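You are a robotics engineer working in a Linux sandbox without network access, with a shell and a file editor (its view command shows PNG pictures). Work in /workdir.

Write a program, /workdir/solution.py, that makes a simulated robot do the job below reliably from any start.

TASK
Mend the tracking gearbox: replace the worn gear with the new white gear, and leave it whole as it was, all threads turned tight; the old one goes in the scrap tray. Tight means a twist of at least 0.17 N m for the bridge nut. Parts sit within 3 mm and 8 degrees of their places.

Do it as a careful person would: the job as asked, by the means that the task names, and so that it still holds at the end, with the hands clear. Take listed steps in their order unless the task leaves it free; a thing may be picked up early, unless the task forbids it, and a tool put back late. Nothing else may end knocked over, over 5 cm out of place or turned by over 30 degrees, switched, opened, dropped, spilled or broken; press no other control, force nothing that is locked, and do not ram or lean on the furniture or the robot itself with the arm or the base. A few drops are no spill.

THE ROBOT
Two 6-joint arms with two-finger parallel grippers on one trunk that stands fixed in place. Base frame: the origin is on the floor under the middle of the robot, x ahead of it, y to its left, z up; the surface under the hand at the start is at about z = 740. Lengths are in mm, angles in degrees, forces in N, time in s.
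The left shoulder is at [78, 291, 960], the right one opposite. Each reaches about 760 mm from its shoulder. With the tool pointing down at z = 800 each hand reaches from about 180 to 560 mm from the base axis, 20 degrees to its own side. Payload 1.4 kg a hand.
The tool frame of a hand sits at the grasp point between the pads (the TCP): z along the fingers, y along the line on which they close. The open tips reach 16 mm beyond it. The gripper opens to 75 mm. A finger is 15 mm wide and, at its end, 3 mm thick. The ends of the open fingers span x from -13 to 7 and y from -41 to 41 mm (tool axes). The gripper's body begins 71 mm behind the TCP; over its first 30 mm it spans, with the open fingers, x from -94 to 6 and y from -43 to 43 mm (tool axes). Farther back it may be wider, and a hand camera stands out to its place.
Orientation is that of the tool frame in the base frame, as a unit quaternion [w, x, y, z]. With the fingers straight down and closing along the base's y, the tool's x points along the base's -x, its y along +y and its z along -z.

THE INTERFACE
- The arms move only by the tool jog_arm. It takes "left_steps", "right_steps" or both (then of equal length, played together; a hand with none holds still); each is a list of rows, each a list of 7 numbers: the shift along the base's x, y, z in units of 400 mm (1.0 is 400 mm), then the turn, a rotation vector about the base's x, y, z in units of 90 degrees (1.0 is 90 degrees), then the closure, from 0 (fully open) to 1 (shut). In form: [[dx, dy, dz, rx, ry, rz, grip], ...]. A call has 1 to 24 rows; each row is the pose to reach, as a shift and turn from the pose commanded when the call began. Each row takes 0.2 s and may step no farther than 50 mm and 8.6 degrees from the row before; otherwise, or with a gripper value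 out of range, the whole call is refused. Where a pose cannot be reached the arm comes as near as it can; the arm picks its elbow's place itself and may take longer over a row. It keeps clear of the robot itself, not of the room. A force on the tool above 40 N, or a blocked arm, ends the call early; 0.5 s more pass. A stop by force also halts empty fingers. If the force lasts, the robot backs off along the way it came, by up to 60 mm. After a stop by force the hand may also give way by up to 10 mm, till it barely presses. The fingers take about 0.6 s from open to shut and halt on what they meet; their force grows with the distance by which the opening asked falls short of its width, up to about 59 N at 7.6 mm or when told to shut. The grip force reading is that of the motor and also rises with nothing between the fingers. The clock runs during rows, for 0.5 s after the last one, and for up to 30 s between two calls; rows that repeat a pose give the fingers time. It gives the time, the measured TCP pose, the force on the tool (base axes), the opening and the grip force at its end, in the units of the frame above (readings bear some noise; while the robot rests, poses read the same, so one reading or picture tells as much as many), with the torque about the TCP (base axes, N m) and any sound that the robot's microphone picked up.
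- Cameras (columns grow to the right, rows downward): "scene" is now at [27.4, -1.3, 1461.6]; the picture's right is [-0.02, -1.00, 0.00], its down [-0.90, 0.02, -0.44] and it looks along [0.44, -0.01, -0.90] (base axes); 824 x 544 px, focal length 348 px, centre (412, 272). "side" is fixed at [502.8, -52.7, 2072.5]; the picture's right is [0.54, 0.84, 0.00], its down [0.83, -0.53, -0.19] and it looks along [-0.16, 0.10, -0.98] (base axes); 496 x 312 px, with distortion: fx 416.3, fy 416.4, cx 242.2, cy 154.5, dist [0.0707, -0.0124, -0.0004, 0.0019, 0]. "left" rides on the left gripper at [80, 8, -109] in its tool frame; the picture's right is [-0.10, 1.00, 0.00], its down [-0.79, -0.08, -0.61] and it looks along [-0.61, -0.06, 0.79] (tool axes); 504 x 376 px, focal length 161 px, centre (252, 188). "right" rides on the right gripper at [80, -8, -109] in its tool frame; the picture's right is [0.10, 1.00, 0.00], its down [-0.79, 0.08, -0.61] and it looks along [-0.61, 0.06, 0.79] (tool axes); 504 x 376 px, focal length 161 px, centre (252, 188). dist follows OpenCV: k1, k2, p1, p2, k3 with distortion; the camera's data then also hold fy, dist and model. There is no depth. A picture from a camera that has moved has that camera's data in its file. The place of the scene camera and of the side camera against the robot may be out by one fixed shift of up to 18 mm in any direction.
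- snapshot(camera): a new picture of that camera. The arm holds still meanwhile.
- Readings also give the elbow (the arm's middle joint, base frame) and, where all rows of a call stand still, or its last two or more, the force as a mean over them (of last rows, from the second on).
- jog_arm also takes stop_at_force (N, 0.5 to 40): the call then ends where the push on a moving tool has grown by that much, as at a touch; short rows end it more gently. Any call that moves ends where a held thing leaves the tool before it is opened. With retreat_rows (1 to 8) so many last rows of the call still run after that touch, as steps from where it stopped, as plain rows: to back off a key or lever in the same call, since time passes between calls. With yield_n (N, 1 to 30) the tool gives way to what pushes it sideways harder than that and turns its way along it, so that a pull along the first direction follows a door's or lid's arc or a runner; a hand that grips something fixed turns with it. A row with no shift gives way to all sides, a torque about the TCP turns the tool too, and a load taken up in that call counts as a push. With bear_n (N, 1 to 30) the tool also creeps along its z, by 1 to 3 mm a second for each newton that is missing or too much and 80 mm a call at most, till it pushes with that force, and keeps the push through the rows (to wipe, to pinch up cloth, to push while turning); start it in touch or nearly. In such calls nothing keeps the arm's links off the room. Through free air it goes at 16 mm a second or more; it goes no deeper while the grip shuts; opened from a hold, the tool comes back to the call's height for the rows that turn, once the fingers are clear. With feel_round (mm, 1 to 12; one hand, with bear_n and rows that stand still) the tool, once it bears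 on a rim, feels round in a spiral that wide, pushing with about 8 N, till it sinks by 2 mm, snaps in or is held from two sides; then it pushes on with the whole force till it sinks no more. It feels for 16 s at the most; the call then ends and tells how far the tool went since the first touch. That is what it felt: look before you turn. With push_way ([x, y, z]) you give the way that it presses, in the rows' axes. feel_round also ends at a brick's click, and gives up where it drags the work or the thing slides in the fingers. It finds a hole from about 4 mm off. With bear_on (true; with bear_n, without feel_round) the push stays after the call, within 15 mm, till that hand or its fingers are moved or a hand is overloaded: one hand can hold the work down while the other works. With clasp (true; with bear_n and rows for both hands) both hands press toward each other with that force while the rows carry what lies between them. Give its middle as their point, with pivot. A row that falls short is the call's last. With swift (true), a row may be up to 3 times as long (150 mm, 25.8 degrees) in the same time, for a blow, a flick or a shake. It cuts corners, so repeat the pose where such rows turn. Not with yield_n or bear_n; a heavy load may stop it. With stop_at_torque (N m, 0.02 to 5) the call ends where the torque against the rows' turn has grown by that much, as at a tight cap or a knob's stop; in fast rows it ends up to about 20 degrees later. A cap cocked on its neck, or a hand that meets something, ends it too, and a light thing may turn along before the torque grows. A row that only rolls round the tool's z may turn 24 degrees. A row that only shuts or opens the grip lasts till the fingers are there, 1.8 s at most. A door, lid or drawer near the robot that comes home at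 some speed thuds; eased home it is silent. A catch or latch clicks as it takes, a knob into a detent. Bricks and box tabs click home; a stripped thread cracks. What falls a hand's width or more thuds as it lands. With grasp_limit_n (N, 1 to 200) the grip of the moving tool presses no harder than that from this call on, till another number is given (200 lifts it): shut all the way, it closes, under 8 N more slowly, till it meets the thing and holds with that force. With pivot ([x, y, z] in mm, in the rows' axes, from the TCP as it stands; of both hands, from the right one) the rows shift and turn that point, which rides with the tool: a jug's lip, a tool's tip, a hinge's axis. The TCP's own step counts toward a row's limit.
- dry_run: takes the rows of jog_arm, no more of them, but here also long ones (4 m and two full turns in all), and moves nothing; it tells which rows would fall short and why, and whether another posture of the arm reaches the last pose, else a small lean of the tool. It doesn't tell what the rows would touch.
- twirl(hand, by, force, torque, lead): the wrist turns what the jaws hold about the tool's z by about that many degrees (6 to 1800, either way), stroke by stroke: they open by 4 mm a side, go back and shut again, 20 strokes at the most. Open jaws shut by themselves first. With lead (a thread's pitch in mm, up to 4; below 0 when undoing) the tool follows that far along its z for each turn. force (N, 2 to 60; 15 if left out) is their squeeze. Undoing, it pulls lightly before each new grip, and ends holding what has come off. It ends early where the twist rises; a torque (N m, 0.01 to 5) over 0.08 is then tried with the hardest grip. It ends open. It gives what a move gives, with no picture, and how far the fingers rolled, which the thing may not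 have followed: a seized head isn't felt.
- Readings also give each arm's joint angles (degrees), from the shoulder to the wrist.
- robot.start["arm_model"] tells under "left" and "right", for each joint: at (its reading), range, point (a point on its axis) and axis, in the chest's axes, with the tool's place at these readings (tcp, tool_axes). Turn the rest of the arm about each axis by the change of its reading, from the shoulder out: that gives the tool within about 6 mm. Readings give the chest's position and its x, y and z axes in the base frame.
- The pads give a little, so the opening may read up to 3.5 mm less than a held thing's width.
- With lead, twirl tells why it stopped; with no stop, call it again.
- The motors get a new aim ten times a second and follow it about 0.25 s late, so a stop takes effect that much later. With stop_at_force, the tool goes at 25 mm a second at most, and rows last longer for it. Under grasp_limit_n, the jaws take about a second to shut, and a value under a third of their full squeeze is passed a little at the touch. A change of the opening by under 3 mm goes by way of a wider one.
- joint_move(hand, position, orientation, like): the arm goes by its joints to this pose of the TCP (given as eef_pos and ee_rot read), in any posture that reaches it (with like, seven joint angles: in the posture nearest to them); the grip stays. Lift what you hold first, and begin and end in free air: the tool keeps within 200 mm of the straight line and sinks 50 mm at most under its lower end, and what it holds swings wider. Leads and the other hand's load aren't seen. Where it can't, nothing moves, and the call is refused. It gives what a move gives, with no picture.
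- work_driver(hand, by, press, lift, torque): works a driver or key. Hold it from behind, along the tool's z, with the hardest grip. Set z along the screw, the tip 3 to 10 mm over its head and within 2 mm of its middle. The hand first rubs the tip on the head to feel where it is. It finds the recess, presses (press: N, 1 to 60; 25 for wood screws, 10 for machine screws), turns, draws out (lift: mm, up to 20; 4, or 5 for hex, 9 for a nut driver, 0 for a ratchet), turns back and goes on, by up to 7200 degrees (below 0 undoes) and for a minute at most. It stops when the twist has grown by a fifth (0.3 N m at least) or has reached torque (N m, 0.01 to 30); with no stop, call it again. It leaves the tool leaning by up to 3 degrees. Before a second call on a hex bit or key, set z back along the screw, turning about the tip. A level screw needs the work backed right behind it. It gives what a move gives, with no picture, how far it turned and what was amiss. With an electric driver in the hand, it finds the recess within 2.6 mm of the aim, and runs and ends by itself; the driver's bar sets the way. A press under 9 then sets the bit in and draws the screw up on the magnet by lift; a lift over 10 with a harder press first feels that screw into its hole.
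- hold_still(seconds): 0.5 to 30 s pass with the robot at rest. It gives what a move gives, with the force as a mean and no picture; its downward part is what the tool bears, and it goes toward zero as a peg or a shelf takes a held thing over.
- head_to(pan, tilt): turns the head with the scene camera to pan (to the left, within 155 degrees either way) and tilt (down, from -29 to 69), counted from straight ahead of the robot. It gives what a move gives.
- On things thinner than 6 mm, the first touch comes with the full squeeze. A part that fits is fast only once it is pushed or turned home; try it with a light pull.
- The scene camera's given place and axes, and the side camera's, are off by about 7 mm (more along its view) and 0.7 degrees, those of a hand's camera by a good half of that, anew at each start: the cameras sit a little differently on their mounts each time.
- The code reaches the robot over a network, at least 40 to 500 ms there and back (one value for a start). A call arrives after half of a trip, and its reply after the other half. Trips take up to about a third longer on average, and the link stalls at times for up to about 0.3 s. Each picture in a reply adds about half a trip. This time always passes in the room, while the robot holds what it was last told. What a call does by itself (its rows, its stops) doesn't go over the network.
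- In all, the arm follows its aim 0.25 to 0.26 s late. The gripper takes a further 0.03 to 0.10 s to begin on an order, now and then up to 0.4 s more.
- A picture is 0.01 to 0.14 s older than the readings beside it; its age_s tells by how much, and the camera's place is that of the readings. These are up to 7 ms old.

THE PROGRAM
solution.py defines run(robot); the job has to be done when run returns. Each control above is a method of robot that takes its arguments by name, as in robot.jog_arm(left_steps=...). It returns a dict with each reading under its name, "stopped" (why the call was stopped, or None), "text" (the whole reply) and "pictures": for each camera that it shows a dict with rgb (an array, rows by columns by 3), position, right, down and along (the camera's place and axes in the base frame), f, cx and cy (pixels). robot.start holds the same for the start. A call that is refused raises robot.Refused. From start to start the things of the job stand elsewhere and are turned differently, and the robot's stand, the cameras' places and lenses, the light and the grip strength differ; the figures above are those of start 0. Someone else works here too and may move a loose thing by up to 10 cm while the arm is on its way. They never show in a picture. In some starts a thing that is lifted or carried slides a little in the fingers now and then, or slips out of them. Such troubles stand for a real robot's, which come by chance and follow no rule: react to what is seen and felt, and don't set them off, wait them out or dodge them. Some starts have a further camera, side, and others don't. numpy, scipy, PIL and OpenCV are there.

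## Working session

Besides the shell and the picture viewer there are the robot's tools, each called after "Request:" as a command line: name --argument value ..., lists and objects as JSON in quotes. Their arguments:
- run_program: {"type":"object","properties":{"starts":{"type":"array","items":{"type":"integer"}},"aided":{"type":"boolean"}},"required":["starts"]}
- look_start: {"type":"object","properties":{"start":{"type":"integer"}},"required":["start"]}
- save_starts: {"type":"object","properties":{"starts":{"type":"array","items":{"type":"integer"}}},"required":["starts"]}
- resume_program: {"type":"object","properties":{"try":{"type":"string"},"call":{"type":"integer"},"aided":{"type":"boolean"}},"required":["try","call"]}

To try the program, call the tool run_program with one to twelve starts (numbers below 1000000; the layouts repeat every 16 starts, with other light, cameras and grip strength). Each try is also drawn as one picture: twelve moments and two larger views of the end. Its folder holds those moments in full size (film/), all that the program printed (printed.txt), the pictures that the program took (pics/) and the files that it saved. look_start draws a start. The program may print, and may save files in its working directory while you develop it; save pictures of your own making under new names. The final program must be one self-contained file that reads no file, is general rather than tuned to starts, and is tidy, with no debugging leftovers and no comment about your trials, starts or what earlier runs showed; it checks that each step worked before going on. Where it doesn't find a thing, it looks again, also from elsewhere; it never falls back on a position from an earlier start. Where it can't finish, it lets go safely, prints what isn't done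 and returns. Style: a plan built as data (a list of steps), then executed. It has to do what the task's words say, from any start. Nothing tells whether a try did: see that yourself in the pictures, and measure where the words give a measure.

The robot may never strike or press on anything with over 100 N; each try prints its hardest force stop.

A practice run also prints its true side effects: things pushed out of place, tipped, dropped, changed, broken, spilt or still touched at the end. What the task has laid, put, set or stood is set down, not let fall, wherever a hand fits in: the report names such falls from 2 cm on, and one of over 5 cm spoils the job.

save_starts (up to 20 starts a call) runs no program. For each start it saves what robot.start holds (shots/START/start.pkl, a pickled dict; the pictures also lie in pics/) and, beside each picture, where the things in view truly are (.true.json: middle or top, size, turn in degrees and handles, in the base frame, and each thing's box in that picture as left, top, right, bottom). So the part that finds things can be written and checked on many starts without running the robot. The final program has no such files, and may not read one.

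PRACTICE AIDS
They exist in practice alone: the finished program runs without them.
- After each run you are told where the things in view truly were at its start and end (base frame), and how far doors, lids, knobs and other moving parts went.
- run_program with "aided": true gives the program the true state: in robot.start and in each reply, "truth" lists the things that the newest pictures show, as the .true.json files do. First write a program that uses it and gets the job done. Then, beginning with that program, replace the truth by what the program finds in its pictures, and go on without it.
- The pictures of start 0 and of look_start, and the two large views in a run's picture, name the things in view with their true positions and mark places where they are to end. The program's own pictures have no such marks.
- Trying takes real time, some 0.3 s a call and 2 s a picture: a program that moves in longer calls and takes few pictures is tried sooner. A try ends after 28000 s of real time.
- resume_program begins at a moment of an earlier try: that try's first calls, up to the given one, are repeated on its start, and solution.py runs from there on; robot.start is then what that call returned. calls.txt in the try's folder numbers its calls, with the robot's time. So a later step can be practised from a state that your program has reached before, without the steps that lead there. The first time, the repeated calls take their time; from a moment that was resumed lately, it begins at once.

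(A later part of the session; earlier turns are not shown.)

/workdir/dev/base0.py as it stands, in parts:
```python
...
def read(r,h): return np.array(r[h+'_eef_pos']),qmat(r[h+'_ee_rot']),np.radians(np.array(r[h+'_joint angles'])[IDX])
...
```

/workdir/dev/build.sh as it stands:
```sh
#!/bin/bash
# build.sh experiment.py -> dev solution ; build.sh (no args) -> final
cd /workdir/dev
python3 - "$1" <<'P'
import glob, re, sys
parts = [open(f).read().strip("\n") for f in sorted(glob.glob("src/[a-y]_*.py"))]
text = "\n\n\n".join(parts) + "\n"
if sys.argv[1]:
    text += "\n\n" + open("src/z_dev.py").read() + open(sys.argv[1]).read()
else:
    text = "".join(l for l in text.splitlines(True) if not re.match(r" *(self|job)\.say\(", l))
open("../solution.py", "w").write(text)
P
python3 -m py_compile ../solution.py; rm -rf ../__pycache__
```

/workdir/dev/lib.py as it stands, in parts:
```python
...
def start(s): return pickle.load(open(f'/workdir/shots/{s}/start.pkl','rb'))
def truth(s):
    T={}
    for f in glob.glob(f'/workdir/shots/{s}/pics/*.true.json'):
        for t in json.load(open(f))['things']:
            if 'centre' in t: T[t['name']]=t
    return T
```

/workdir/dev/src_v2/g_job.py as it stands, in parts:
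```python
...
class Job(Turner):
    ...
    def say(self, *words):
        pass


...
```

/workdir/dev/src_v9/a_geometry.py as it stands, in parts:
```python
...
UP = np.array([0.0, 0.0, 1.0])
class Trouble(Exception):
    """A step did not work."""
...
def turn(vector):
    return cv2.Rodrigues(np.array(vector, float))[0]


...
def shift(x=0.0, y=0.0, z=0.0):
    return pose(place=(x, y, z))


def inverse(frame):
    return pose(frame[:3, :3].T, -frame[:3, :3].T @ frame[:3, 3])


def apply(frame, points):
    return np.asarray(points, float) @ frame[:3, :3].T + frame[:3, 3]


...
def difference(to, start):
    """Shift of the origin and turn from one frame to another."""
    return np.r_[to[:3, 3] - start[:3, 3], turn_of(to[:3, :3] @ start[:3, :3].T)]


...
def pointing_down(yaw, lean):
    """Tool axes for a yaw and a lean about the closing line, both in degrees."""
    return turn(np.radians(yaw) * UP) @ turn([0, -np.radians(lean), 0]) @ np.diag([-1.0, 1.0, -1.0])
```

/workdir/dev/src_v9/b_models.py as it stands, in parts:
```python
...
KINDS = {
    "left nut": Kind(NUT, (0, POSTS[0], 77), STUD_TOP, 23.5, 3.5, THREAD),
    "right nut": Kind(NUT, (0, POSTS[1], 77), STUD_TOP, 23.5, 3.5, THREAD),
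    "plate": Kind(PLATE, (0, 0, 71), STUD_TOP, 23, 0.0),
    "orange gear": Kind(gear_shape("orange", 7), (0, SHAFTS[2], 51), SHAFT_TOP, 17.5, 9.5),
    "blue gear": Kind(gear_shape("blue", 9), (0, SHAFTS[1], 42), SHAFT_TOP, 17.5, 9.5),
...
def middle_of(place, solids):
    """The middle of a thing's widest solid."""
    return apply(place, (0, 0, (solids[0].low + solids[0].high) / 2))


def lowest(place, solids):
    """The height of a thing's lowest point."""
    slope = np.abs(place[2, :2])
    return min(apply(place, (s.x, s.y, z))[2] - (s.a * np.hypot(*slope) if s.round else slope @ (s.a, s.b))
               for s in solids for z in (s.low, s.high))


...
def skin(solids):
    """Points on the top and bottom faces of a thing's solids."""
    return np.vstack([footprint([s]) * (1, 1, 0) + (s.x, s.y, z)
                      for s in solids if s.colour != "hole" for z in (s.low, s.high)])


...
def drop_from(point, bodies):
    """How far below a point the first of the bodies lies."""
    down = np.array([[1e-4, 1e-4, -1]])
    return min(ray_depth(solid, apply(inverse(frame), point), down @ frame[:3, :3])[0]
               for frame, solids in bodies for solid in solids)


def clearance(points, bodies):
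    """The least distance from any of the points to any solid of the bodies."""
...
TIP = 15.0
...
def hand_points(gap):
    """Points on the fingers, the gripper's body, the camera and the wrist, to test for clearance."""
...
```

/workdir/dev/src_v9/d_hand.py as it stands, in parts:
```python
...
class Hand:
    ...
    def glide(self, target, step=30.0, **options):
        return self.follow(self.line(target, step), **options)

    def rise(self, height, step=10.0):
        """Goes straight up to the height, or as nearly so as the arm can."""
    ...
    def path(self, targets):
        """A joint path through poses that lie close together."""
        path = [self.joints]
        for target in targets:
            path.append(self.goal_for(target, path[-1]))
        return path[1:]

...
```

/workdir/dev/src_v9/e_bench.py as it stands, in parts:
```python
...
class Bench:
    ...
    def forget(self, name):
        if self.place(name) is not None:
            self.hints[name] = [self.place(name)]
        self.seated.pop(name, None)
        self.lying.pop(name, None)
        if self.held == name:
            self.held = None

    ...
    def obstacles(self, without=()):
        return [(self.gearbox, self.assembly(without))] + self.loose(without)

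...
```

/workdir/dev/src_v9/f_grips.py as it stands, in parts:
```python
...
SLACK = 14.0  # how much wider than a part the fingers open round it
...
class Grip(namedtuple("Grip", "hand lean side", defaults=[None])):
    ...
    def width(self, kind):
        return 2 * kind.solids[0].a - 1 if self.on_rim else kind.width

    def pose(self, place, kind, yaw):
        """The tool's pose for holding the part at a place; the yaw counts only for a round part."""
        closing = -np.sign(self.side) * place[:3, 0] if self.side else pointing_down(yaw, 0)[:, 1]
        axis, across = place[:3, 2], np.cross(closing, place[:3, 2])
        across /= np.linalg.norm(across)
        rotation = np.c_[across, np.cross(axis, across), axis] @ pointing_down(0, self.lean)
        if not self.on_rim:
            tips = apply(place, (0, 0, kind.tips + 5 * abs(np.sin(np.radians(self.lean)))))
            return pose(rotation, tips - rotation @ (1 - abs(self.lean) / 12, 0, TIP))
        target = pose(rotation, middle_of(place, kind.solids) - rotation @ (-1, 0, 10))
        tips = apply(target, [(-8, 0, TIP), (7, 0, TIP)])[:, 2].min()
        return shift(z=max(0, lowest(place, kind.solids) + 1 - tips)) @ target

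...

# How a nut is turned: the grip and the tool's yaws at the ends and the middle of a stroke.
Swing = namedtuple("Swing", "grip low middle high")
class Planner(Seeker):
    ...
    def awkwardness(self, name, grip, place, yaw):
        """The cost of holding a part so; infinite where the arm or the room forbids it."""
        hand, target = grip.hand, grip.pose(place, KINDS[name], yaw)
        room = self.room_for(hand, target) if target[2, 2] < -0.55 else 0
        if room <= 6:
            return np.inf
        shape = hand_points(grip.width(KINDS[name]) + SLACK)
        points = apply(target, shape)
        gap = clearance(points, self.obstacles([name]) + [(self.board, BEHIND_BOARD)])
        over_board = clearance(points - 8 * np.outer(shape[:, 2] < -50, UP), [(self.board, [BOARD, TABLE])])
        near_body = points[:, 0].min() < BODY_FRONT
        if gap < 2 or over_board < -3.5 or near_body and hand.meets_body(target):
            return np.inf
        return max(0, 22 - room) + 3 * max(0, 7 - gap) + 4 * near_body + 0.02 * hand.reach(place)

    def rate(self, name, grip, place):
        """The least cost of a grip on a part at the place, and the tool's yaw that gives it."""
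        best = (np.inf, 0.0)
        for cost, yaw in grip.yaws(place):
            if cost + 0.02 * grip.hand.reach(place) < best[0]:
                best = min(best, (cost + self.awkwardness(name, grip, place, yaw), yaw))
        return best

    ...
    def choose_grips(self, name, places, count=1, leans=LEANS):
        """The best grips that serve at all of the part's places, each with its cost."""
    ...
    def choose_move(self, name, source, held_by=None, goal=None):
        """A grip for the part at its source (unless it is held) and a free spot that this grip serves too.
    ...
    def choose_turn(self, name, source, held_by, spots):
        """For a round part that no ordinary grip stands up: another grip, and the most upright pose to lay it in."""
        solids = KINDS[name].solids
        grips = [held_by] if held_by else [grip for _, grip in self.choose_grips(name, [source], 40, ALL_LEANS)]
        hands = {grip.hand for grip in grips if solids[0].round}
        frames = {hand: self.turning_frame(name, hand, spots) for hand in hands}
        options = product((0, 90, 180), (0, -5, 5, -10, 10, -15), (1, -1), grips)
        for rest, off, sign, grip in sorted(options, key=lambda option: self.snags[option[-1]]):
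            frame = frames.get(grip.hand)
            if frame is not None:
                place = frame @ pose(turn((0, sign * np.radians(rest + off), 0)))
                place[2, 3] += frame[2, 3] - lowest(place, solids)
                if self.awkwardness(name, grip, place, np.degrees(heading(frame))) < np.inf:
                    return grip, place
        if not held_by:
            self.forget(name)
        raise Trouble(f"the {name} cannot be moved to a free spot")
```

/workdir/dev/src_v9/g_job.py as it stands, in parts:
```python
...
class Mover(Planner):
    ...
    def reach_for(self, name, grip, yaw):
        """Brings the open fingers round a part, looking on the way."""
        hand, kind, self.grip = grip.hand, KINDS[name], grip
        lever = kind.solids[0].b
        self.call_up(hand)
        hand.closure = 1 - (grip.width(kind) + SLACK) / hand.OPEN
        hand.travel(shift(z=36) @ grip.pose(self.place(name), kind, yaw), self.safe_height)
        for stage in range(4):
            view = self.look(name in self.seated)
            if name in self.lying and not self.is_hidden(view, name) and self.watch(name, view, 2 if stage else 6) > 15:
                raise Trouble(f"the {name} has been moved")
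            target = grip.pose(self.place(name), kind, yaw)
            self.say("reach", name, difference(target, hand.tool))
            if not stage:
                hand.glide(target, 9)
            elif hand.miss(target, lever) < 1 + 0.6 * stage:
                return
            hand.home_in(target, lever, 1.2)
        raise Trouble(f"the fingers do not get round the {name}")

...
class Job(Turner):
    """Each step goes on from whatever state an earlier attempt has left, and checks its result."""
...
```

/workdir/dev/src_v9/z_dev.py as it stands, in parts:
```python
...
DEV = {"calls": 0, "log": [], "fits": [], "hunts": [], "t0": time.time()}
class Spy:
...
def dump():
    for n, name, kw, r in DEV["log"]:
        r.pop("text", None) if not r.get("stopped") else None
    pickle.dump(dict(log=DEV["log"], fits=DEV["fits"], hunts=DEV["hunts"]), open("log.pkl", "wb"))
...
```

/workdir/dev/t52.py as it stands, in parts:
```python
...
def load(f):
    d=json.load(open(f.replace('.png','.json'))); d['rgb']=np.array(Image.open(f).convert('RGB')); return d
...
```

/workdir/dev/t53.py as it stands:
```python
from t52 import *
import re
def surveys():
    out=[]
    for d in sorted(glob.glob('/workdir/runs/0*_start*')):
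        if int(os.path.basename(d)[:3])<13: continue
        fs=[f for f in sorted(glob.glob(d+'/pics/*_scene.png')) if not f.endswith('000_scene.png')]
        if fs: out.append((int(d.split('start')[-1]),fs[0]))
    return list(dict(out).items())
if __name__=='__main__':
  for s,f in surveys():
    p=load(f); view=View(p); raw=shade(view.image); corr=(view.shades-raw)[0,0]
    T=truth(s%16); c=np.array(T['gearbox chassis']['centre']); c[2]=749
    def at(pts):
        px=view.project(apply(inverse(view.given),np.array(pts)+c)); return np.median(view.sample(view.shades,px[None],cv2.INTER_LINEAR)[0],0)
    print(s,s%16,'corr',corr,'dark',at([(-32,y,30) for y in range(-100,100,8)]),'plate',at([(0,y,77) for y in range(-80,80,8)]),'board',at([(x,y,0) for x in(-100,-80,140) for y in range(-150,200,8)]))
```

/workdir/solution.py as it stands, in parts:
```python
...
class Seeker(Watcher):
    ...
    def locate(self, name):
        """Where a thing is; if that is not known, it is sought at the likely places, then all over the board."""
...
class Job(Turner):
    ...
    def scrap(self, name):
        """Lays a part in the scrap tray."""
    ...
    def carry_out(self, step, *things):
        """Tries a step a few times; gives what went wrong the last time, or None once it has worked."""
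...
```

View /workdir/pics/z250.png

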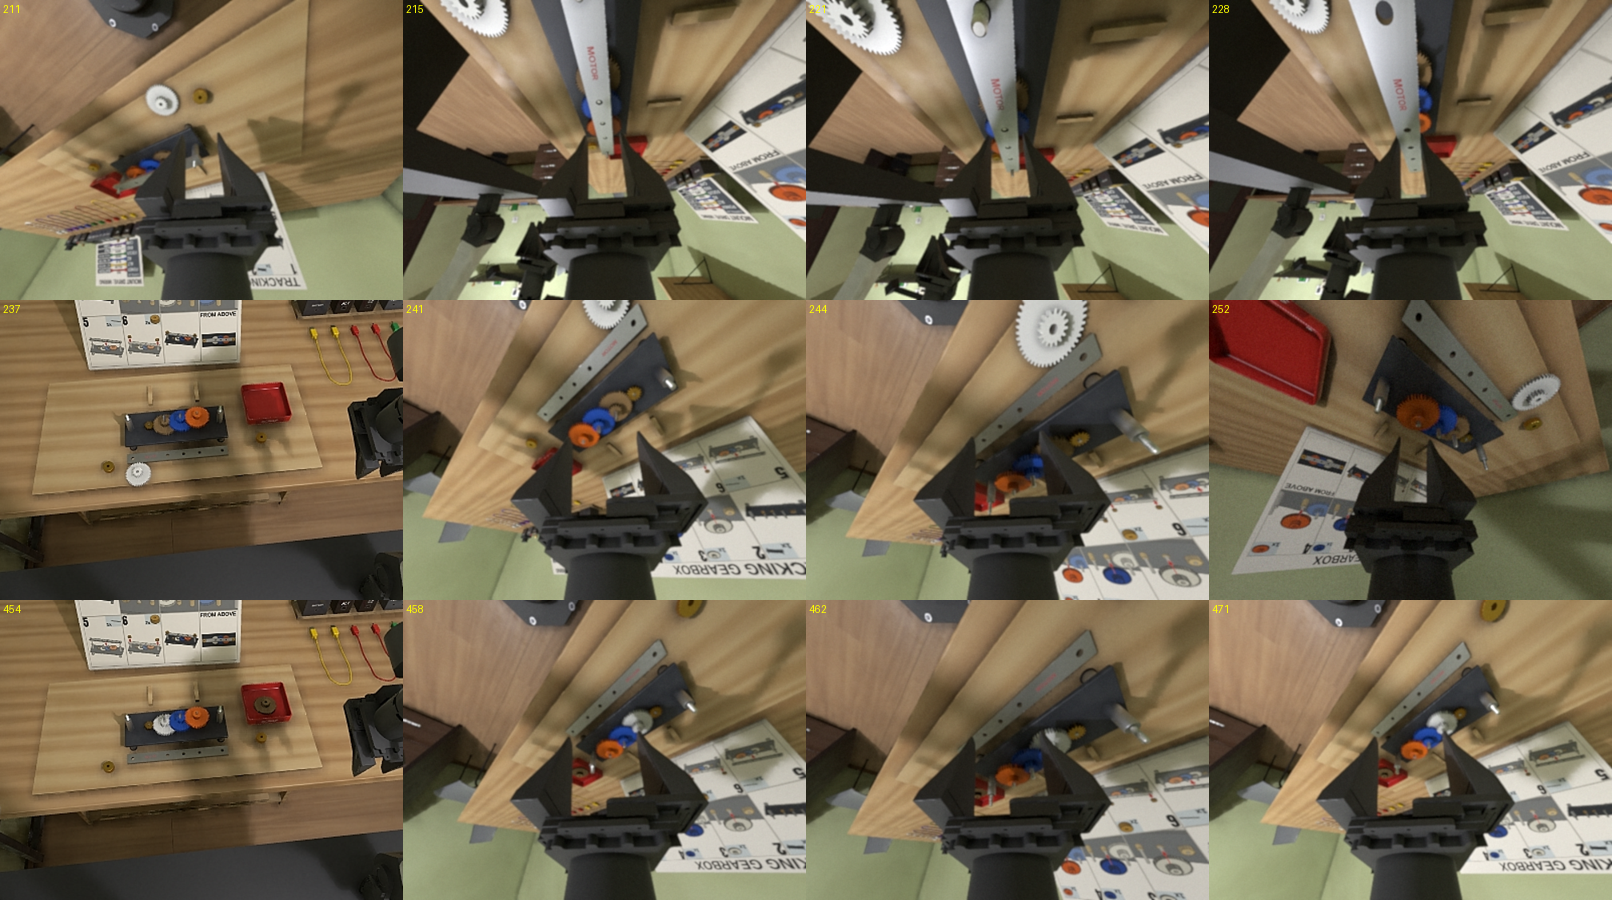

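```bash
cd /workdir/dev; cat src/z_dev.py; cat exp/full.py; cat exp/drop.py; sed -n 226,240p ../runs/029_start250/calls.txt | tr '\n' ';'; grep -n "def relay" -A12 src/g_job.py; grep -n "def choose_move" -A60 src/f_grips.py | grep -n "say"
```

```text
# ---------------------------------------------------------------- dev harness
import pickle, time, os, sys, copy
np.set_printoptions(precision=1, suppress=True, linewidth=170)
DEV = {"calls": 0, "log": [], "fits": [], "hunts": [], "t0": time.time()}
class Spy:
    def __init__(s, robot): s._r = robot; s.start = robot.start; s.Refused = robot.Refused
    def __getattr__(s, name):
        f = getattr(s._r, name)
        def call(**kw):
            fumble = name == "jog_arm" and DEV.get("fumble") and DEV["fumble"](kw)
            r = f(**kw); DEV["calls"] += 1; DEV["log"].append((DEV["calls"], name, kw, r))
            if fumble: r["stopped"] = "own drop"; print("FUMBLE", DEV["calls"], fumble)
            if name == "dry_run": return r
            if "time" in r: DEV["time"] = r["time"]
            for line in r["text"].split("\n"):
                if not line.startswith(("stops so far", "time:", "left_", "right_", "chest", "head pan", "taken", "left joints", "right joints")): print("   NOTE", DEV["calls"], line[:300])
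            if name == "snapshot": DEV["pic"] = DEV["calls"]
            DEV["truth"] = r.get("truth")
            return r
        return call
_fit = View.fit
def _spy_fit(s, guess, solids, others, centre, doubt, *a, **k):
    f = _fit(s, guess, solids, others, centre, doubt, *a, **k)
    if sys._getframe(2).f_code.co_name != "hunt" and sys._getframe(3).f_code.co_name != "hunt": DEV["fits"].append(dict(pic=DEV.get("pic"), guess=guess, solids=[tuple(x) for x in solids], others=[(T, [tuple(x) for x in S]) for T, S in others], frame=f.frame, centre=centre, doubt=doubt, matched=f.matched, share=f.share, free=np.packbits(s.free > .5)))
    return f
View.fit = _spy_fit
def mark(job, label):
    st = {k: v for k, v in job.__dict__.items() if k not in ("robot", "hands", "hand")}
    st["hand"] = job.hand.side if job.hand else None
    st["snags"] = Counter()
    if st.get("grip"): st["grip"] = (st["grip"].hand.side,) + tuple(st["grip"][1:])
    hs = [dict({k: v for k, v in h.__dict__.items() if k not in ("robot", "chain", "truing")}, _chain=h.chain.__dict__, _truing={k: v for k, v in h.truing.__dict__.items() if k != "chain"}) for h in job.hands]
    pickle.dump((st, hs, DEV["calls"], DEV.get("chassis")), open("state_%d.pkl" % DEV["calls"], "wb"))
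    print("MARK %s: call %d, sim %.0f s, real %.0f s" % (label, DEV["calls"], DEV.get("time", 0), time.time() - DEV["t0"]))
def restore(robot, path):
    st, hs, DEV["calls"], DEV["chassis"] = pickle.load(open(path, "rb"))
    job = Job.__new__(Job); job.hints = {}; job.kept = {}; job.__dict__.update(st); job.robot = robot; job.hands = []
    for d in hs:
        h = Hand.__new__(Hand); h.chain = Chain.__new__(Chain); h.chain.__dict__.update(d.pop("_chain")); h.truing = Truing.__new__(Truing); h.truing.__dict__.update(d.pop("_truing")); h.truing.chain = h.chain
        h.__dict__.update(d); h.robot = robot; job.hands.append(h)
    job.hand = {h.side: h for h in job.hands}.get(st["hand"])
    if st.get("grip"): job.grip = Grip({h.side: h for h in job.hands}[st["grip"][0]], *st["grip"][1:])
    return job
def tell(*names):
    for t in DEV.get("truth") or []:
        if t["name"] in names and "centre" in t: print("   truth", t["name"], t["centre"], t.get("yaw"), t.get("tilt"))
def state(h, label=""):
    r = h.reply; s = h.side
    print("  %-12s t=%.0f tool %s F %s M %s gap %.1f grip %.1f lag %s" % (label, r["time"], h.tool[:3,3], r[s+"_force"], r[s+"_moment"], h.gap, r[s+"_gripper_force"], deg(difference(h.chain.forward(h.joints)[0], h.command))))
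TRUE_NAMES = {"left nut": "bridge nut", "right nut": "bridge nut", "plate": "bridge plate", "tray": "scrap tray"}
HALF = {"left nut": 7.4, "right nut": 7.4, "plate": 3, "tray": 12.3}
def truth_of(job, name, place=None):
    T = [t for t in DEV.get("truth") or [] if "centre" in t]
    for t in T:
        if t["name"] == "gearbox chassis" and DEV.get("chassis") is None: DEV["chassis"] = np.array(t["centre"]) - (0, 0, 45)
        if t["name"] == "gearbox chassis": DEV["now"] = t
    if name is None:
        t = DEV.get("now")
        return "| chassis moved %s yaw %d tilt %d" % (np.array(t["centre"]) - (0, 0, 45) - DEV["chassis"], t["yaw"] + 90, t["tilt"]) if t else ""
    place = job.place(name) if place is None else place
    if DEV.get("chassis") is None: return ""
    if place is None: return "| unknown; true %s" % [(np.array(t["centre"]) - DEV["chassis"], t["tilt"]) for t in T if t["name"] == TRUE_NAMES.get(name, name)]
    origin = np.array(DEV["now"]["centre"]) - (0, 0, 45) if DEV.get("now") else DEV["chassis"]
    mine = apply(inverse(job.gearbox) @ place, (0, 0, HALF.get(name, 9)))
    T = [t for t in T if t["name"] == TRUE_NAMES.get(name, name)]
    if not T: return "| mine %s" % np.round(mine, 1)
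    t = min(T, key=lambda t: np.linalg.norm(np.array(t["centre"]) - origin - mine))
    c = np.array(t["centre"]) - origin
    return "| true %s yaw %d tilt %d err %s mytilt %.1f" % (c.astype(int), t["yaw"], t["tilt"], np.round(mine - c, 1), np.degrees(tilt(place)))
def _say(job, label, name, *words):
    if label == "MARK": return mark(job, "%d %s" % words)
    if label == "TROUBLE": print("TROUBLE", DEV["calls"], repr(words[0])); DEV.setdefault("troubles", []).append((DEV["calls"], str(words[0]))); return mark(job, "trouble")
    if label == "hunt":
        view, centre, span, options = words; score, place = max(options, key=lambda o: o[0])
        DEV["hunts"].append(dict(pic=DEV["pic"], name=name, centre=centre, span=span, free=np.packbits(view.free > .5), camera=job.hand.camera, truth=DEV.get("truth"), chassis=DEV.get("chassis"), options=options,
                                 state={k: copy.deepcopy(getattr(job, k)) for k in ("board", "gearbox", "seated", "lying")}))
        if place is None or score < 1: return print("  %d hunt %s span %d nothing; best %s" % (DEV["calls"], name, span, sorted(round(o[0], 2) for o in options[1:])[-1:]), truth_of(job, name))
        rivals = [o[0] for o in options[1:] if apart(o[1], place, KINDS[name].solids) > 10]
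        return print("  %d hunt %s span %d score %.2f rival %.2f" % (DEV["calls"], name, span, score, max(rivals + [0])), truth_of(job, name, place))
    h = job.hand or job.hands[0]; r = h.reply
    words = [deg(w) if isinstance(w, np.ndarray) and w.shape == (6,) else round(float(w), 2) if isinstance(w, float) else w for w in words]
    print("  %d %s %s" % (DEV["calls"], label, name or ""), *words, "%s gap %.1f Fz %.0f Mz %.2f" % (h.side[0].upper(), h.gap, r[h.side + "_force"][2], r[h.side + "_moment"][2]), truth_of(job, name))
Bench.say = _say
Hand.say = lambda h, label, d: print('  %d %s' % (DEV['calls'], label), deg(d))
def dump():
    for n, name, kw, r in DEV["log"]:
        r.pop("text", None) if not r.get("stopped") else None
    pickle.dump(dict(log=DEV["log"], fits=DEV["fits"], hunts=DEV["hunts"]), open("log.pkl", "wb"))
def deg(v): return np.r_[v[:3], np.degrees(v[3:])]
def start_number(): return int(os.getcwd().split("start")[-1])
import traceback, sys
_run = run
def run(robot):
    out = sys.stdout; sys.stdout = open("trace.txt", "w", buffering=1)
    try: _run(Spy(robot))
    except Exception: traceback.print_exc(file=sys.stdout)
    finally:
        dump(); sys.stdout = out
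        print(open("trace.txt").read().strip().split("\n")[-1][:200], DEV.get("time"), DEV.get("troubles"))
import traceback
def drop_somewhere(job, name, rng, mode):
    """Own practice drop: carries the part somewhere and opens the fingers."""
    job.fetch(name, job.place(name)); hand = job.hand
    for _ in range(200):
        x, y = (rng.uniform(-25, 25), rng.uniform(-115, 115)) if mode == "box" else (rng.uniform(-95, 60), rng.uniform(-230, 230))
        if name == "plate": x, y = x, y * 0.5
        P = job.board @ shift(x, y, 0)
        if mode != "box" and clearance(P[None, :3, 3] + 20 * UP, job.obstacles()) < 25: continue
        lean = rng.uniform(-35, 45) if name != "plate" else job.grip.lean
        yaw = hand.bearing(P) + rng.uniform(-90, 90) if name != "plate" else np.degrees(heading(hand.tool)) + rng.uniform(-15, 15)
        T = pose(pointing_down(yaw, lean), P[:3, 3] + UP * (145 if mode == "box" else rng.uniform(110, 145)))
        if hand.room_at(T) > 8 and apply(T, hand_points(40))[:, 0].min() > 180 and clearance(apply(T, hand_points(40)), job.obstacles()) > 30: break
    hand.travel(T, job.safe_height); hand.follow([70.0]); hand.follow([0.0]); job.robot.hold_still(seconds=1.0)
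    print("DROPPED", DEV["calls"], name, mode, (x, y), "lean", lean)
def main(robot):
    job = Job(robot); n = start_number(); rng = np.random.default_rng(n)
    def do(*step):
        t = job.carry_out(*step); print("RESULT", step[0].__name__, step[1:], t, DEV["calls"], DEV.get("time")); return t
    do(Job.survey)
    name = ("right nut", "white gear", "right nut", "plate")[n % 4] if n % 12 != 7 else "white gear"
    for part in {"right nut": ["right nut"], "white gear": ["white gear"], "plate": ["right nut", "left nut", "plate"]}[name]:
        if do(Job.take_off, part): return
    for k in range(8):
        if DEV["time"] > 800: break
        try: drop_somewhere(job, name, rng, "box" if k % 3 == 2 else "board")
        except Trouble as e: print("could not drop", e)
        job.recover()
        if do(Job.take_off, name): return
        print("NOW", truth_of(job, name))
def run(robot):
    out = sys.stdout; sys.stdout = open("trace.txt", "w", buffering=1)
    try: main(Spy(robot))
    except Exception: traceback.print_exc(file=sys.stdout)
    finally:
        dump(); sys.stdout = out
        T = open("trace.txt").read()
        print(T.count("DROPPED"), "drops", T.count("NOW"), "ok;", T.strip().split("\n")[-1][:150], [t[1][-30:] for t in DEV.get("troubles", [])])
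226 416.6 s jog_arm;227 417.6 s hold_still;228 418.7 s hold_still;229 421.7 s jog_arm;230 422.7 s hold_still;231 422.8 s snapshot;232 424.8 s jog_arm;233 425.9 s jog_arm;234 428.9 s jog_arm;235 430.0 s hold_still;236 430.1 s snapshot;237 438.4 s jog_arm;238 439.4 s hold_still;239 443.2 s jog_arm;240 444.3 s hold_still;137:    def relay(self, name, goal=None):
138-        """Moves a part to a free spot; one that was turned up on the way has to be looked at afresh."""
139-        source = self.place(name)
140-        grip, spot = self.choose_move(name, source, goal=goal)
141-        self.say("relay", name, grip.hand.side, grip.lean, np.degrees(tilt(source)), np.degrees(tilt(spot)))
142-        self.pick(name, grip)
143-        self.put_down(spot)
144-        if tilt(source) > np.radians(45):
145-            self.forget(name)
146-
147-    def fetch(self, name, goal):
148-        """Picks a part up so that it can go to the goal; one that lies askew or awkwardly is laid elsewhere first."""
149-        for _ in range(5):
```

```bash
cd /workdir/dev; python3 - <<'E'
p='src/f_grips.py'; s=open(p).read()
s=s.replace('''    def pose(self, place, kind, yaw):
        """The tool's pose for holding''','''    def opening(self, kind):
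        return self.width(kind) + SLACK

    def pose(self, place, kind, yaw):
        """The tool's pose for holding''',1)
s=s.replace('''# How a nut is turned:''','''class Touch(Grip):
    """The tips of the shut fingers just over a part's top."""

    def opening(self, kind):
        return 0.0

    def pose(self, place, kind, yaw):
        above, rotation = middle_of(place, kind.solids) + 60 * UP, pointing_down(yaw, self.lean)
        tips = above + (2 - drop_from(above, [(place, kind.solids)])) * UP
        return pose(rotation, tips - rotation @ (min(self.lean / 2, 6), 0, TIP))

    def yaws(self, place):
        return super().yaws(shift(*place[:3, 3]))


# How a nut is turned:''',1)
s=s.replace("shape = hand_points(grip.width(KINDS[name]) + SLACK)","shape = hand_points(grip.opening(KINDS[name]))")
s=s.replace('''        if not held_by:
            self.forget(name)
        raise Trouble(f"the {name} cannot be moved to a free spot")''','''        raise Trouble(f"the {name} cannot be moved to a free spot")

    def ways_clear(self, name):
        """The shifts along even ground that give a lying part more room, the best first."""
        place, solids, supports = self.place(name), KINDS[name].solids, self.supports(name)
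        middle, points = middle_of(place, solids), apply(place, skin(solids))

        def room(way):
            return min(clearance(points + way + 18 * UP, self.obstacles([name])), 30)

        def is_open(way):
            gaps = [clearance(points + share * way + 1.5 * UP, supports) for share in np.linspace(0, 1, 8)]
            step = drop_from(middle + 1.5 * way, supports) - drop_from(middle, supports)
            return min(gaps) > min(gaps[0], 0) - 1 and abs(step) < 2
        ways = [turn(angle * UP) @ (length, 0, 0) for length in (15, 30) for angle in np.radians(range(0, 360, 30))]
        return sorted((way for way in ways if room(way) > room(0) + 5 and is_open(way)), key=room, reverse=True)

    def choose_drag(self, name):
        """A touch, its yaw and a shift that draw a part away from what hems it in; or None."""
        place = self.place(name)
        if name in self.seated or lowest(place, KINDS[name].solids) > self.board[2, 3] + 8:
            return None
        touches = [Touch(hand, lean) for hand in self.hands for lean in (4, 14, 24)]
        options = [(*self.rate(name, touch, place), touch) for touch in touches]
        options.sort(key=lambda option: option[0] + 8 * self.snags[option[2]])
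        for way, (cost, yaw, touch) in product(self.ways_clear(name), options):
            if cost < np.inf and self.awkwardness(name, touch, shift(*way) @ place, yaw) < np.inf:
                return touch, yaw, way
        return None''',1)
open(p,'w').write(s)
p='src/g_job.py'; s=open(p).read()
s=s.replace("hand.closure = 1 - (grip.width(kind) + SLACK) / hand.OPEN","hand.closure = 1 - grip.opening(kind) / hand.OPEN")
s=s.replace('''    def relay(self, name, goal=None):
        """Moves a part to a free spot; one that was turned up on the way has to be looked at afresh."""
        source = self.place(name)
        grip, spot = self.choose_move(name, source, goal=goal)
''','''    def draw_clear(self, name):
        """Presses lightly on a part that no grip fits round and slides it into the open, to be looked at afresh."""
        drag = self.choose_drag(name)
        if drag is None:
            self.forget(name)
            raise Trouble(f"no hand can get at the {name}")
        touch, yaw, way = drag
        hand = touch.hand
        self.say("drag", name, hand.side, touch.lean, yaw, way)
        self.reach_for(name, touch, yaw)
        pressed = shift(z=-8) @ touch.pose(self.place(name), KINDS[name], yaw)
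        for target in (pressed, shift(*way) @ pressed):
            hand.glide(target, 2, touching=True)
            self.say("dragging", name, difference(hand.tool, target))
        hand.rise(self.safe_height)
        self.forget(name)

    def relay(self, name, goal=None):
        """Moves a part to a free spot; one that was turned up on the way has to be looked at afresh."""
        source = self.place(name)
        try:
            grip, spot = self.choose_move(name, source, goal=goal)
        except Trouble:
            return self.draw_clear(name)
''',1)
open(p,'w').write(s)
E
cat > t56.py <<'E'
from t53 import *
class R:
    Refused=KeyError
    def __init__(s,n): s.start=start(n)
    def dry_run(s,**k): return {'text':''}
def scene(n):
    j=Job(R(n)); T=truth(n); c=np.array(T['gearbox chassis']['centre'],float); c[2]=749
    j.board=j.gearbox=shift(*c); j.hand=j.hands[0]
    t=T['scrap tray']; j.lying['tray']=pose(turn(np.radians(t['yaw'])*UP),(*t['centre'][:2],749))
    for k in('left nut','right nut','plate'): j.seated.pop(k)
    return j
for n in (10,0,3):
  for name,mk in [('plate',lambda j:j.board@shift(-66,0,0)),('plate',lambda j:j.board@shift(-57,0,0)),('plate',lambda j:j.board@shift(60,0,0)),('left nut',lambda j:j.board@shift(-50,20,0)),('left nut',lambda j:j.lying['tray']@shift(36,36,4)),('left nut',lambda j:j.lying['tray']@shift(36,0,4)),('white gear',lambda j:j.board@shift(-55,0,0))]:
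    j=scene(n); P=j.lying[name]=mk(j); t=time.time()
    g=j.choose_grips(name,[P]); d=j.choose_drag(name)
    print(n,name,(inverse(j.board)@P)[:3,3],'grip',bool(g),'drag',d and (d[0].hand.side,d[0].lean,round(d[1]),d[2]),'then',d and bool(j.choose_grips(name,[shift(*d[2])@P])),'%.1fs'%(time.time()-t))
E
timeout 400 python3 -u t56.py
```

```text
10 plate [-66.   0.   0.] grip False drag ('left', 24, -56, array([-25.98,  15.  ,   0.  ])) then True 1.1s
10 plate [-57.   0.   0.] grip False drag ('right', 14, 89, array([-30.,   0.,   0.])) then True 1.5s
10 plate [60.  0.  0.] grip False drag ('left', 24, -31, array([ 7.5 , 12.99,  0.  ])) then False 1.4s
10 left nut [-50.  20.   0.] grip False drag None then None 2.9s
10 left nut [  91. -266.    4.] grip False drag ('right', 24, 69, array([-15.  ,  25.98,   0.  ])) then True 3.5s
10 left nut [  55. -266.    4.] grip True drag ('right', 14, 5, array([15.  , 25.98,  0.  ])) then True 3.8s
10 white gear [-55.   0.   0.] grip True drag ('left', 24, -87, array([-30.,   0.,   0.])) then True 2.6s
0 plate [-66.   0.   0.] grip False drag ('left', 24, -53, array([-25.98,  15.  ,   0.  ])) then True 1.0s
0 plate [-57.   0.   0.] grip False drag ('right', 14, 90, array([-30.,   0.,   0.])) then True 1.4s
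0 plate [60.  0.  0.] grip False drag ('left', 4, -27, array([ 7.5 , 12.99,  0.  ])) then False 1.1s
0 left nut [-50.  20.   0.] grip True drag None then None 2.5s
0 left nut [  91. -266.    4.] grip False drag ('right', 4, 84, array([-15.  ,  25.98,   0.  ])) then True 3.9s
0 left nut [  55. -266.    4.] grip True drag ('right', 4, 21, array([15.  , 25.98,  0.  ])) then True 3.7s
0 white gear [-55.   0.   0.] grip True drag ('left', 24, -84, array([-30.,   0.,   0.])) then True 2.8s
3 plate [-66.   0.   0.] grip False drag ('left', 24, -57, array([-25.98,  15.  ,   0.  ])) then True 1.3s
3 plate [-57.   0.   0.] grip False drag ('left', 14, -89, array([-30.,   0.,   0.])) then True 1.5s
3 plate [60.  0.  0.] grip False drag ('left', 24, -20, array([ 7.5 , 12.99,  0.  ])) then False 1.4s
3 left nut [-50.  20.   0.] grip True drag None then None 2.2s
3 left nut [ -15.66 -325.12    4.  ] grip False drag ('right', 14, 75, array([-15.  ,  25.98,   0.  ])) then True 4.5s
3 left nut [ -51.39 -320.73    4.  ] grip True drag ('right', 4, 12, array([15.  , 25.98,  0.  ])) then True 3.6s
3 white gear [-55.   0.   0.] grip True drag ('left', 14, -89, array([-30.,   0.,   0.])) then True 3.5s
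```

```bash
cd /workdir/dev; cat > exp/drag.py <<'E'
import traceback
def shove(job, name, way):
    """Own practice set-up: slides a lying part by a given shift."""
    place = job.locate(name)
    options = sorted(((job.rate(name, t, shift(*way) @ place), t) for t in [Touch(h, l) for h in job.hands for l in (4, 14, 24)]), key=lambda o: o[0][0])
    (cost, yaw), touch = options[0]
    if cost == np.inf: return print("no shove")
    job.choose_drag = lambda name: (touch, yaw, np.array(way, float))
    job.draw_clear(name); del job.choose_drag
    print("SHOVED", DEV["calls"], name, way)
def main(robot):
    if "arm_model" not in robot.start:
        first = pickle.load(open("/workdir/shots/10/start.pkl", "rb")); print("patched start"); robot.start = dict(first, **robot.start)
    job = Job(robot)
    for k in ("left nut", "right nut", "plate"): job.seated.pop(k)
    def do(*step):
        t = job.carry_out(*step); print("RESULT", step[0].__name__, step[1:], t, DEV["calls"], DEV.get("time")); return t
    do(Job.survey)
    job.hints["left nut"] = [job.board @ shift(-85, 160)]; job.hints["right nut"] = [job.board @ shift(-44, -200)]; job.hints["plate"] = [job.board @ shift(-66, 0)]
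    for k in ("left nut", "right nut", "plate"): do(Job.locate, k)
    do(Job.fit_on, "plate")
    def corner(job):
        job.scrap("right nut"); tray = job.lying["tray"]
        shove(job, "right nut", apply(tray, (-35, 35, 0)) * (1, 1, 0) - job.lying["right nut"][:3, 3] * (1, 1, 0))
    do(corner); do(Job.fit_on, "right nut"); do(Job.withdraw)
def run(robot):
    out = sys.stdout; sys.stdout = open("trace.txt", "w", buffering=1)
    try: main(Spy(robot))
    except Exception: traceback.print_exc(file=sys.stdout)
    finally:
        dump(); sys.stdout = out
        print("".join(l for l in open("trace.txt") if any(w in l for w in ("drag", "RESULT", "TROUBLE", "SHOVED", "Error", "patched")))[:5000])
E
./build.sh exp/drag.py
```

```text
(no output)
```

Request:
resume_program --try "029_start250" --call 236 --aided true

```text
start 250: the program ran to its end; ended at 1421 s after 504 calls; force stops 0; side effects: none; picture: runs/030_start250/film.png
truly, at the start (base frame, mm): white gear middle [369.0, 103.0, 758.0], turned 28.0 degrees; blue gear middle [475.0, -3.0, 800.0], turned -86.0 degrees; orange gear middle [475.0, -41.0, 809.0], turned -86.0 degrees; bridge plate middle [475.0, 10.0, 823.0], turned -90.0 degrees; bridge nut middle [475.0, 115.0, 833.0], turned -90.0 degrees; bridge nut middle [475.0, -95.0, 833.0], turned -90.0 degrees; worn gear middle [475.0, 34.0, 791.0], turned -86.0 degrees; scrap tray top [530.0, -220.0, 753.0], turned -90.0 degrees; gearbox chassis middle [475.0, 10.0, 794.0], turned -90.0 degrees; gearbox board middle [505.0, 10.0, 749.0], turned -90.0 degrees; scrap tray middle [530.0, -220.0, 761.0], turned -90.0 degrees
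truly, at the end (base frame, mm): white gear middle [369.0, 103.0, 758.0], turned 28.0 degrees; blue gear middle [477.0, -4.0, 800.0], turned -86.0 degrees; orange gear middle [394.0, -251.0, 758.0], turned -110.0 degrees; bridge plate middle [411.0, 10.0, 752.0], turned -89.0 degrees; bridge nut middle [476.0, 115.0, 839.0], turned 45.0 degrees; bridge nut middle [432.0, -191.0, 756.0], turned -18.0 degrees; worn gear middle [476.0, 34.0, 791.0], turned -86.0 degrees; scrap tray top [530.0, -220.0, 753.0], turned -90.0 degrees; scrap tray middle [530.0, -220.0, 761.0], turned -90.0 degrees; gearbox chassis middle [476.0, 10.0, 794.0], turned -90.0 degrees
RESULT survey () None 6 436.0
RESULT locate ('left nut',) None 82 572.1
RESULT locate ('right nut',) None 132 659.4
RESULT locate ('plate',) None 140 678.4
TROUBLE 140 Trouble('no hand can get at the plate')
TROUBLE 154 Trouble('no hand can get at the plate')
  178 drag plate left 14 -86.04 [-7.5 13.   0. ] L gap 74.5 Fz 2 Mz 0.01 | true [-66   1   3] yaw -90 tilt 0 err [124.9  -9.7   0.3] mytilt 0.4
  193 dragging plate [-1.2  0.2  5.3 -0.1  0.2  0.2] L gap 0.0 Fz 5 Mz -0.01 | true [-66   1   3] yaw -90 tilt 0 err [126.8  -6.2   0.1] mytilt 0.0
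  194 dragging plate [ 8.7 -2.7  5.  -1.1 -1.4  0.4] L gap 0.0 Fz -0 Mz 0.04 | true [-66   1   3] yaw -90 tilt 0 err [126.8  -6.2   0.1] mytilt 0.0
TROUBLE 204 Trouble('no hand can get at the plate')
TROUBLE 218 Trouble('no hand can get at the plate')
TROUBLE 231 Trouble('no hand can get at the plate')
TROUBLE 244 Trouble('no hand can get at the plate')
TROUBLE 262 Trouble('no hand can get at the plate')
TROUBLE 277 Trouble('no hand can get at the plate')
RESULT fit_on ('plate',) no hand can get at the plate 277 984.6
  312 drag right nut right 14 14.16 [-34.1  32.8   0. ] R gap 37.6 Fz -2 Mz -0.03 | true [ -44 -201    7] yaw -18 tilt 0 err [ -6.5 430.1   6.2] mytilt 0.0
  320 dragging right nut [ 3.4  1.1  6.3  0.2 -1.2  0. ] R gap 0.0 Fz 3 Mz 0.01 | true [ -44 -201    7] yaw -18 tilt 0 err [ -5.5 430.    6.2] mytilt 0.0
  322 dragging right nut [-1.1 -0.2 -2.9  0.1  0.2 -0.1] R gap 0.0 Fz -2 Mz 0.04 | true [ -44 -201    7] yaw -18 tilt 0 err [ -5.5 430.    6.2] mytilt 0.0
SHOVED 324 right nut [-34.1  32.8   0. ]
RESULT corner () None 324 1066.7
TROUBLE 331 Trouble('no hand can get at the right nut')
TROUBLE 346 Trouble('no hand can get at the right nut')
TROUBLE 359 Trouble('no hand can get at the right nut')
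TROUBLE 395 Trouble('no hand can get at the right nut')
TROUBLE 408 Trouble('no hand can get at the right nut')
RESULT fit_on ('right nut',) None 499 1414.1
RESULT withdraw () None 504 1421.5
```

```bash
cd /workdir/dev; python3 - <<'E'
import glob,os
pics=sorted(int(os.path.basename(f).split('_')[0]) for f in glob.glob('/workdir/runs/029_start250/pics/*.png'))[4:]
calls=[int(l.split()[0]) for l in open('/workdir/runs/029_start250/calls.txt') if 'snapshot' in l]
print(len(pics),len(calls),[(p,c) for p,c in zip(pics,calls) if 205<p<260 or 440<p<460])
E
awk '$1>=306 && $1<=440 || /TROUBLE|SHOVED/' ../runs/030_start250/trace.txt | tail -52 | cut -c1-190; grep MARK ../runs/030_start250/trace.txt | sed -n '1p;4p;9p;$p'
```

```text
107 107 [(211, 176), (215, 180), (221, 185), (228, 192), (237, 201), (241, 205), (244, 208), (252, 215), (256, 219), (445, 399), (449, 403), (454, 407), (458, 411)]
  331 true  162 0.78  [-0.4  1.2 -0.   0.1 -0.2  0.2] R gap 75.0 Fz 0 Mz 0.05 | chassis moved [0. 0. 0.] yaw 0 tilt 0
  331 hunt right nut span 70 score 2.02 rival 1.52 | true [ -44 -201    7] yaw -18 tilt 0 err [-11.2 429.3  -1.1] mytilt 8.0
TROUBLE 331 Trouble('no hand can get at the right nut')
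  338 review  267 0.8 [ 0. -0.  0.  0. -0.  0.] L gap 75.0 Fz 2 Mz 0.03 | chassis moved [0. 0. 0.] yaw 0 tilt 0
  342 true  276 0.77  [-0.3 -0.9  1.1 -0.2  0.2 -0. ] R gap 75.0 Fz -1 Mz -0.03 | chassis moved [0. 0. 0.] yaw 0 tilt 0
  342 hunt right nut span 400 score 1.75 rival 1.66 | true [ -44 -201    7] yaw -18 tilt 0 err [-11.2 429.5  -1.5] mytilt 18.0
  346 true  179 0.86  [-0.2  1.3 -0.5 -0.2 -0.  -0.1] R gap 75.0 Fz 2 Mz -0.05 | chassis moved [0. 0. 0.] yaw 0 tilt 0
  346 hunt right nut span 70 score 2.06 rival 1.57 | true [ -44 -201    7] yaw -18 tilt 0 err [-10.3 428.8  -0.8] mytilt 7.6
TROUBLE 346 Trouble('no hand can get at the right nut')
  352 review  267 0.8 [ 0. -0.  0.  0. -0.  0.] L gap 75.0 Fz 2 Mz 0.03 | chassis moved [0. 0. 0.] yaw 0 tilt 0
  356 true  274 0.77  [-0.2 -1.4  1.4 -0.   0.1  0. ] R gap 75.0 Fz -1 Mz 0.02 | chassis moved [0. 0. 0.] yaw 0 tilt 0
  356 hunt right nut span 400 score 1.77 rival 1.58 | true [ -44 -201    7] yaw -18 tilt 0 err [ -7.5 429.9   6.2] mytilt 0.0
  359 true  171 0.83  [-0.1 -0.3  0.2 -0.  -0.2  0. ] R gap 75.0 Fz 1 Mz 0.01 | chassis moved [0. 0. 0.] yaw 0 tilt 0
  359 hunt right nut span 70 score 1.78 rival 1.41 | true [ -44 -201    7] yaw -18 tilt 0 err [-13.6 428.4  -4. ] mytilt 5.7
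TROUBLE 359 Trouble('no hand can get at the right nut')
  366 review  265 0.79 [ 0. -0.  0.  0. -0.  0.] L gap 75.0 Fz 2 Mz 0.03 | chassis moved [0. 0. 0.] yaw 0 tilt 0
  369 true  274 0.77  [ 0.1 -1.3  1.1 -0.   0.1  0. ] R gap 75.0 Fz -0 Mz 0.03 | chassis moved [0. 0. 0.] yaw 0 tilt 0
  369 hunt right nut span 400 score 1.79 rival 1.67 | true [ -44 -201    7] yaw -18 tilt 0 err [-243.7  622.9   -0.4] mytilt 69.9
  373 true  0 0.0  [-0.  0.  0.  0.  0. -0.] R gap 75.0 Fz 1 Mz -0.03 | chassis moved [0. 0. 0.] yaw 0 tilt 0
  373 hunt right nut span 70 score 1.33 rival 1.01 | true [ -44 -201    7] yaw -18 tilt 0 err [-225.1  624.6   -1.7] mytilt 74.4
  380 true  0 0.0  [-0.  0.  0. -0. -0. -0.] R gap 75.0 Fz 2 Mz -0.03 | chassis moved [0. 0. 0.] yaw 0 tilt 0
  380 hunt right nut span 70 score 1.54 rival 1.49 | true [ -44 -201    7] yaw -18 tilt 0 err [-244.   633.1   -3.9] mytilt 90.0
  386 true  0 0.0  [-0.  0.  0. -0.  0.  0.] R gap 75.0 Fz 2 Mz -0.01 | chassis moved [0. 0. 0.] yaw 0 tilt 0
  386 hunt right nut span 70 score 1.38 rival 1.36 | true [ -44 -201    7] yaw -18 tilt 0 err [-250.8  628.4   -8.3] mytilt 0.0
  392 true  269 0.75  [-0.1 -0.7  0.7  0.   0.1 -0.1] R gap 75.0 Fz 0 Mz -0.02 | chassis moved [0. 0. 0.] yaw 0 tilt 0
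  392 hunt right nut span 400 score 1.77 rival 1.60 | true [ -44 -201    7] yaw -18 tilt 0 err [-11.4 428.3  -1.1] mytilt 20.5
  395 true  184 0.86  [ 0.3  0.7 -0.4 -0.   0.  -0.2] R gap 75.0 Fz 1 Mz -0.02 | chassis moved [0. 0. 0.] yaw 0 tilt 0
  395 hunt right nut span 70 score 2.03 rival 0.92 | true [ -44 -201    7] yaw -18 tilt 0 err [-11.  428.5  -1.4] mytilt 12.8
TROUBLE 395 Trouble('no hand can get at the right nut')
  402 review  265 0.79 [ 0. -0.  0.  0. -0.  0.] L gap 75.0 Fz 2 Mz 0.03 | chassis moved [0. 0. 0.] yaw 0 tilt 0
  405 true  281 0.77  [ 0.1 -0.9  0.9 -0.   0.2 -0. ] R gap 75.0 Fz -1 Mz 0.05 | chassis moved [0. 0. 0.] yaw 0 tilt 0
  405 hunt right nut span 400 score 1.73 rival 1.71 | true [ -44 -201    7] yaw -18 tilt 0 err [ -7.9 429.9   6.2] mytilt 0.0
  408 true  173 0.82  [ 0.1  0.4  0.1  0.1 -0.1  0.1] R gap 75.0 Fz 2 Mz 0.02 | chassis moved [0. 0. 0.] yaw 0 tilt 0
  408 hunt right nut span 70 score 1.75 rival 1.39 | true [ -44 -201    7] yaw -18 tilt 0 err [-11.1 428.9  -1.3] mytilt 14.4
TROUBLE 408 Trouble('no hand can get at the right nut')
  414 review  265 0.79 [ 0. -0.  0.  0. -0.  0.] L gap 75.0 Fz 2 Mz 0.03 | chassis moved [0. 0. 0.] yaw 0 tilt 0
  417 true  285 0.76  [-0.4 -0.6  0.6 -0.1  0.  -0.1] R gap 75.0 Fz -1 Mz -0.04 | chassis moved [0. 0. 0.] yaw 0 tilt 0
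  417 hunt right nut span 400 score 1.77 rival 1.70 | true [ -44 -201    7] yaw -18 tilt 0 err [-11.3 428.3  -0.9] mytilt 19.3
  420 true  195 0.91  [-0.1  1.3 -0.1 -0.1  0.  -0.1] R gap 75.0 Fz 0 Mz -0.04 | chassis moved [0. 0. 0.] yaw 0 tilt 0
  420 hunt right nut span 70 score 1.59 rival 1.23 | true [ -44 -201    7] yaw -18 tilt 0 err [ -4.7 431.    6.1] mytilt 0.0
  420 relay right nut right 10 0.02 0.0 R gap 75.0 Fz 0 Mz -0.04 | true [ -44 -201    7] yaw -18 tilt 0 err [ -4.7 431.    6.1] mytilt 0.0
  426 true  172 0.82  [-0.2  1.   0.1 -0.1 -0.3  0.1] R gap 37.9 Fz 1 Mz -0.01 | chassis moved [0. 0. 0.] yaw 0 tilt 0
  426 confirm right nut True 0.56 R gap 37.9 Fz 1 Mz -0.01 | true [ -44 -201    7] yaw -18 tilt 0 err [ -4.6 431.1   6.2] mytilt 0.0
  426 reach right nut [ -0.1  -1.4 -36.6   0.1   0.1  -0.4] R gap 37.9 Fz 1 Mz -0.01 | true [ -44 -201    7] yaw -18 tilt 0 err [ -4.6 431.1   6.2] mytilt 0.0
  429 true  117 0.81  [ 0.4 -0.2  0.2 -0.   0.1 -0.1] R gap 37.9 Fz 1 Mz 0.02 | chassis moved [0. 0. 0.] yaw 0 tilt 0
  429 confirm right nut True 0.54 R gap 37.9 Fz 1 Mz 0.02 | true [ -44 -201    7] yaw -18 tilt 0 err [ -4.8 431.2   6.3] mytilt 0.0
  429 reach right nut [ 0.2 -0.6 -2.   0.  -0.  -0.2] R gap 37.9 Fz 1 Mz 0.02 | true [ -44 -201    7] yaw -18 tilt 0 err [ -4.8 431.2   6.3] mytilt 0.0
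  433 hold right nut 0.56 [ 0.  0.  0. -0.  0.  0.] 0.0 [-0.1  0.   0.6 -0.   1.1  0. ] R gap 23.4 Fz -2 Mz 0.00 | true [ -44 -201    7] yaw -18 tilt 0 err [ -4.  430.7 116.2] mytilt 0.5
  433 true  184 0.7  [ 0.6  0.6 -0.4 -0.   0.1  0.1] R gap 23.4 Fz -2 Mz 0.00 | chassis moved [0. 0. 0.] yaw 0 tilt 0
  436 hold right nut 1.0 [ 0.2  0.   0.1  0.   0.1 -0. ] 1.0 [ 0.3  0.   0.7 -0.   3.1  0. ] R gap 23.4 Fz 1 Mz -0.01 | true [ -98 -102   38] yaw 2 tilt 1 err [197.7 203.1   2.4] mytilt 0.4
  436 true  95 0.79  [-0.6 -0.4 -0.5  0.4 -0.  -0.2] R gap 23.4 Fz 1 Mz -0.01 | chassis moved [0. 0. 0.] yaw 0 tilt 0
  437 down right nut 2.04 R gap 23.4 Fz 4 Mz 0.05 | true [ -97 -101    8] yaw 2 tilt 0 err [196.2 201.3   1.4] mytilt 0.0
MARK trouble: call 140, sim 678 s, real 878 s
MARK trouble: call 218, sim 845 s, real 1096 s
MARK trouble: call 331, sim 1076 s, real 1391 s
MARK trouble: call 408, sim 1258 s, real 1608 s
```

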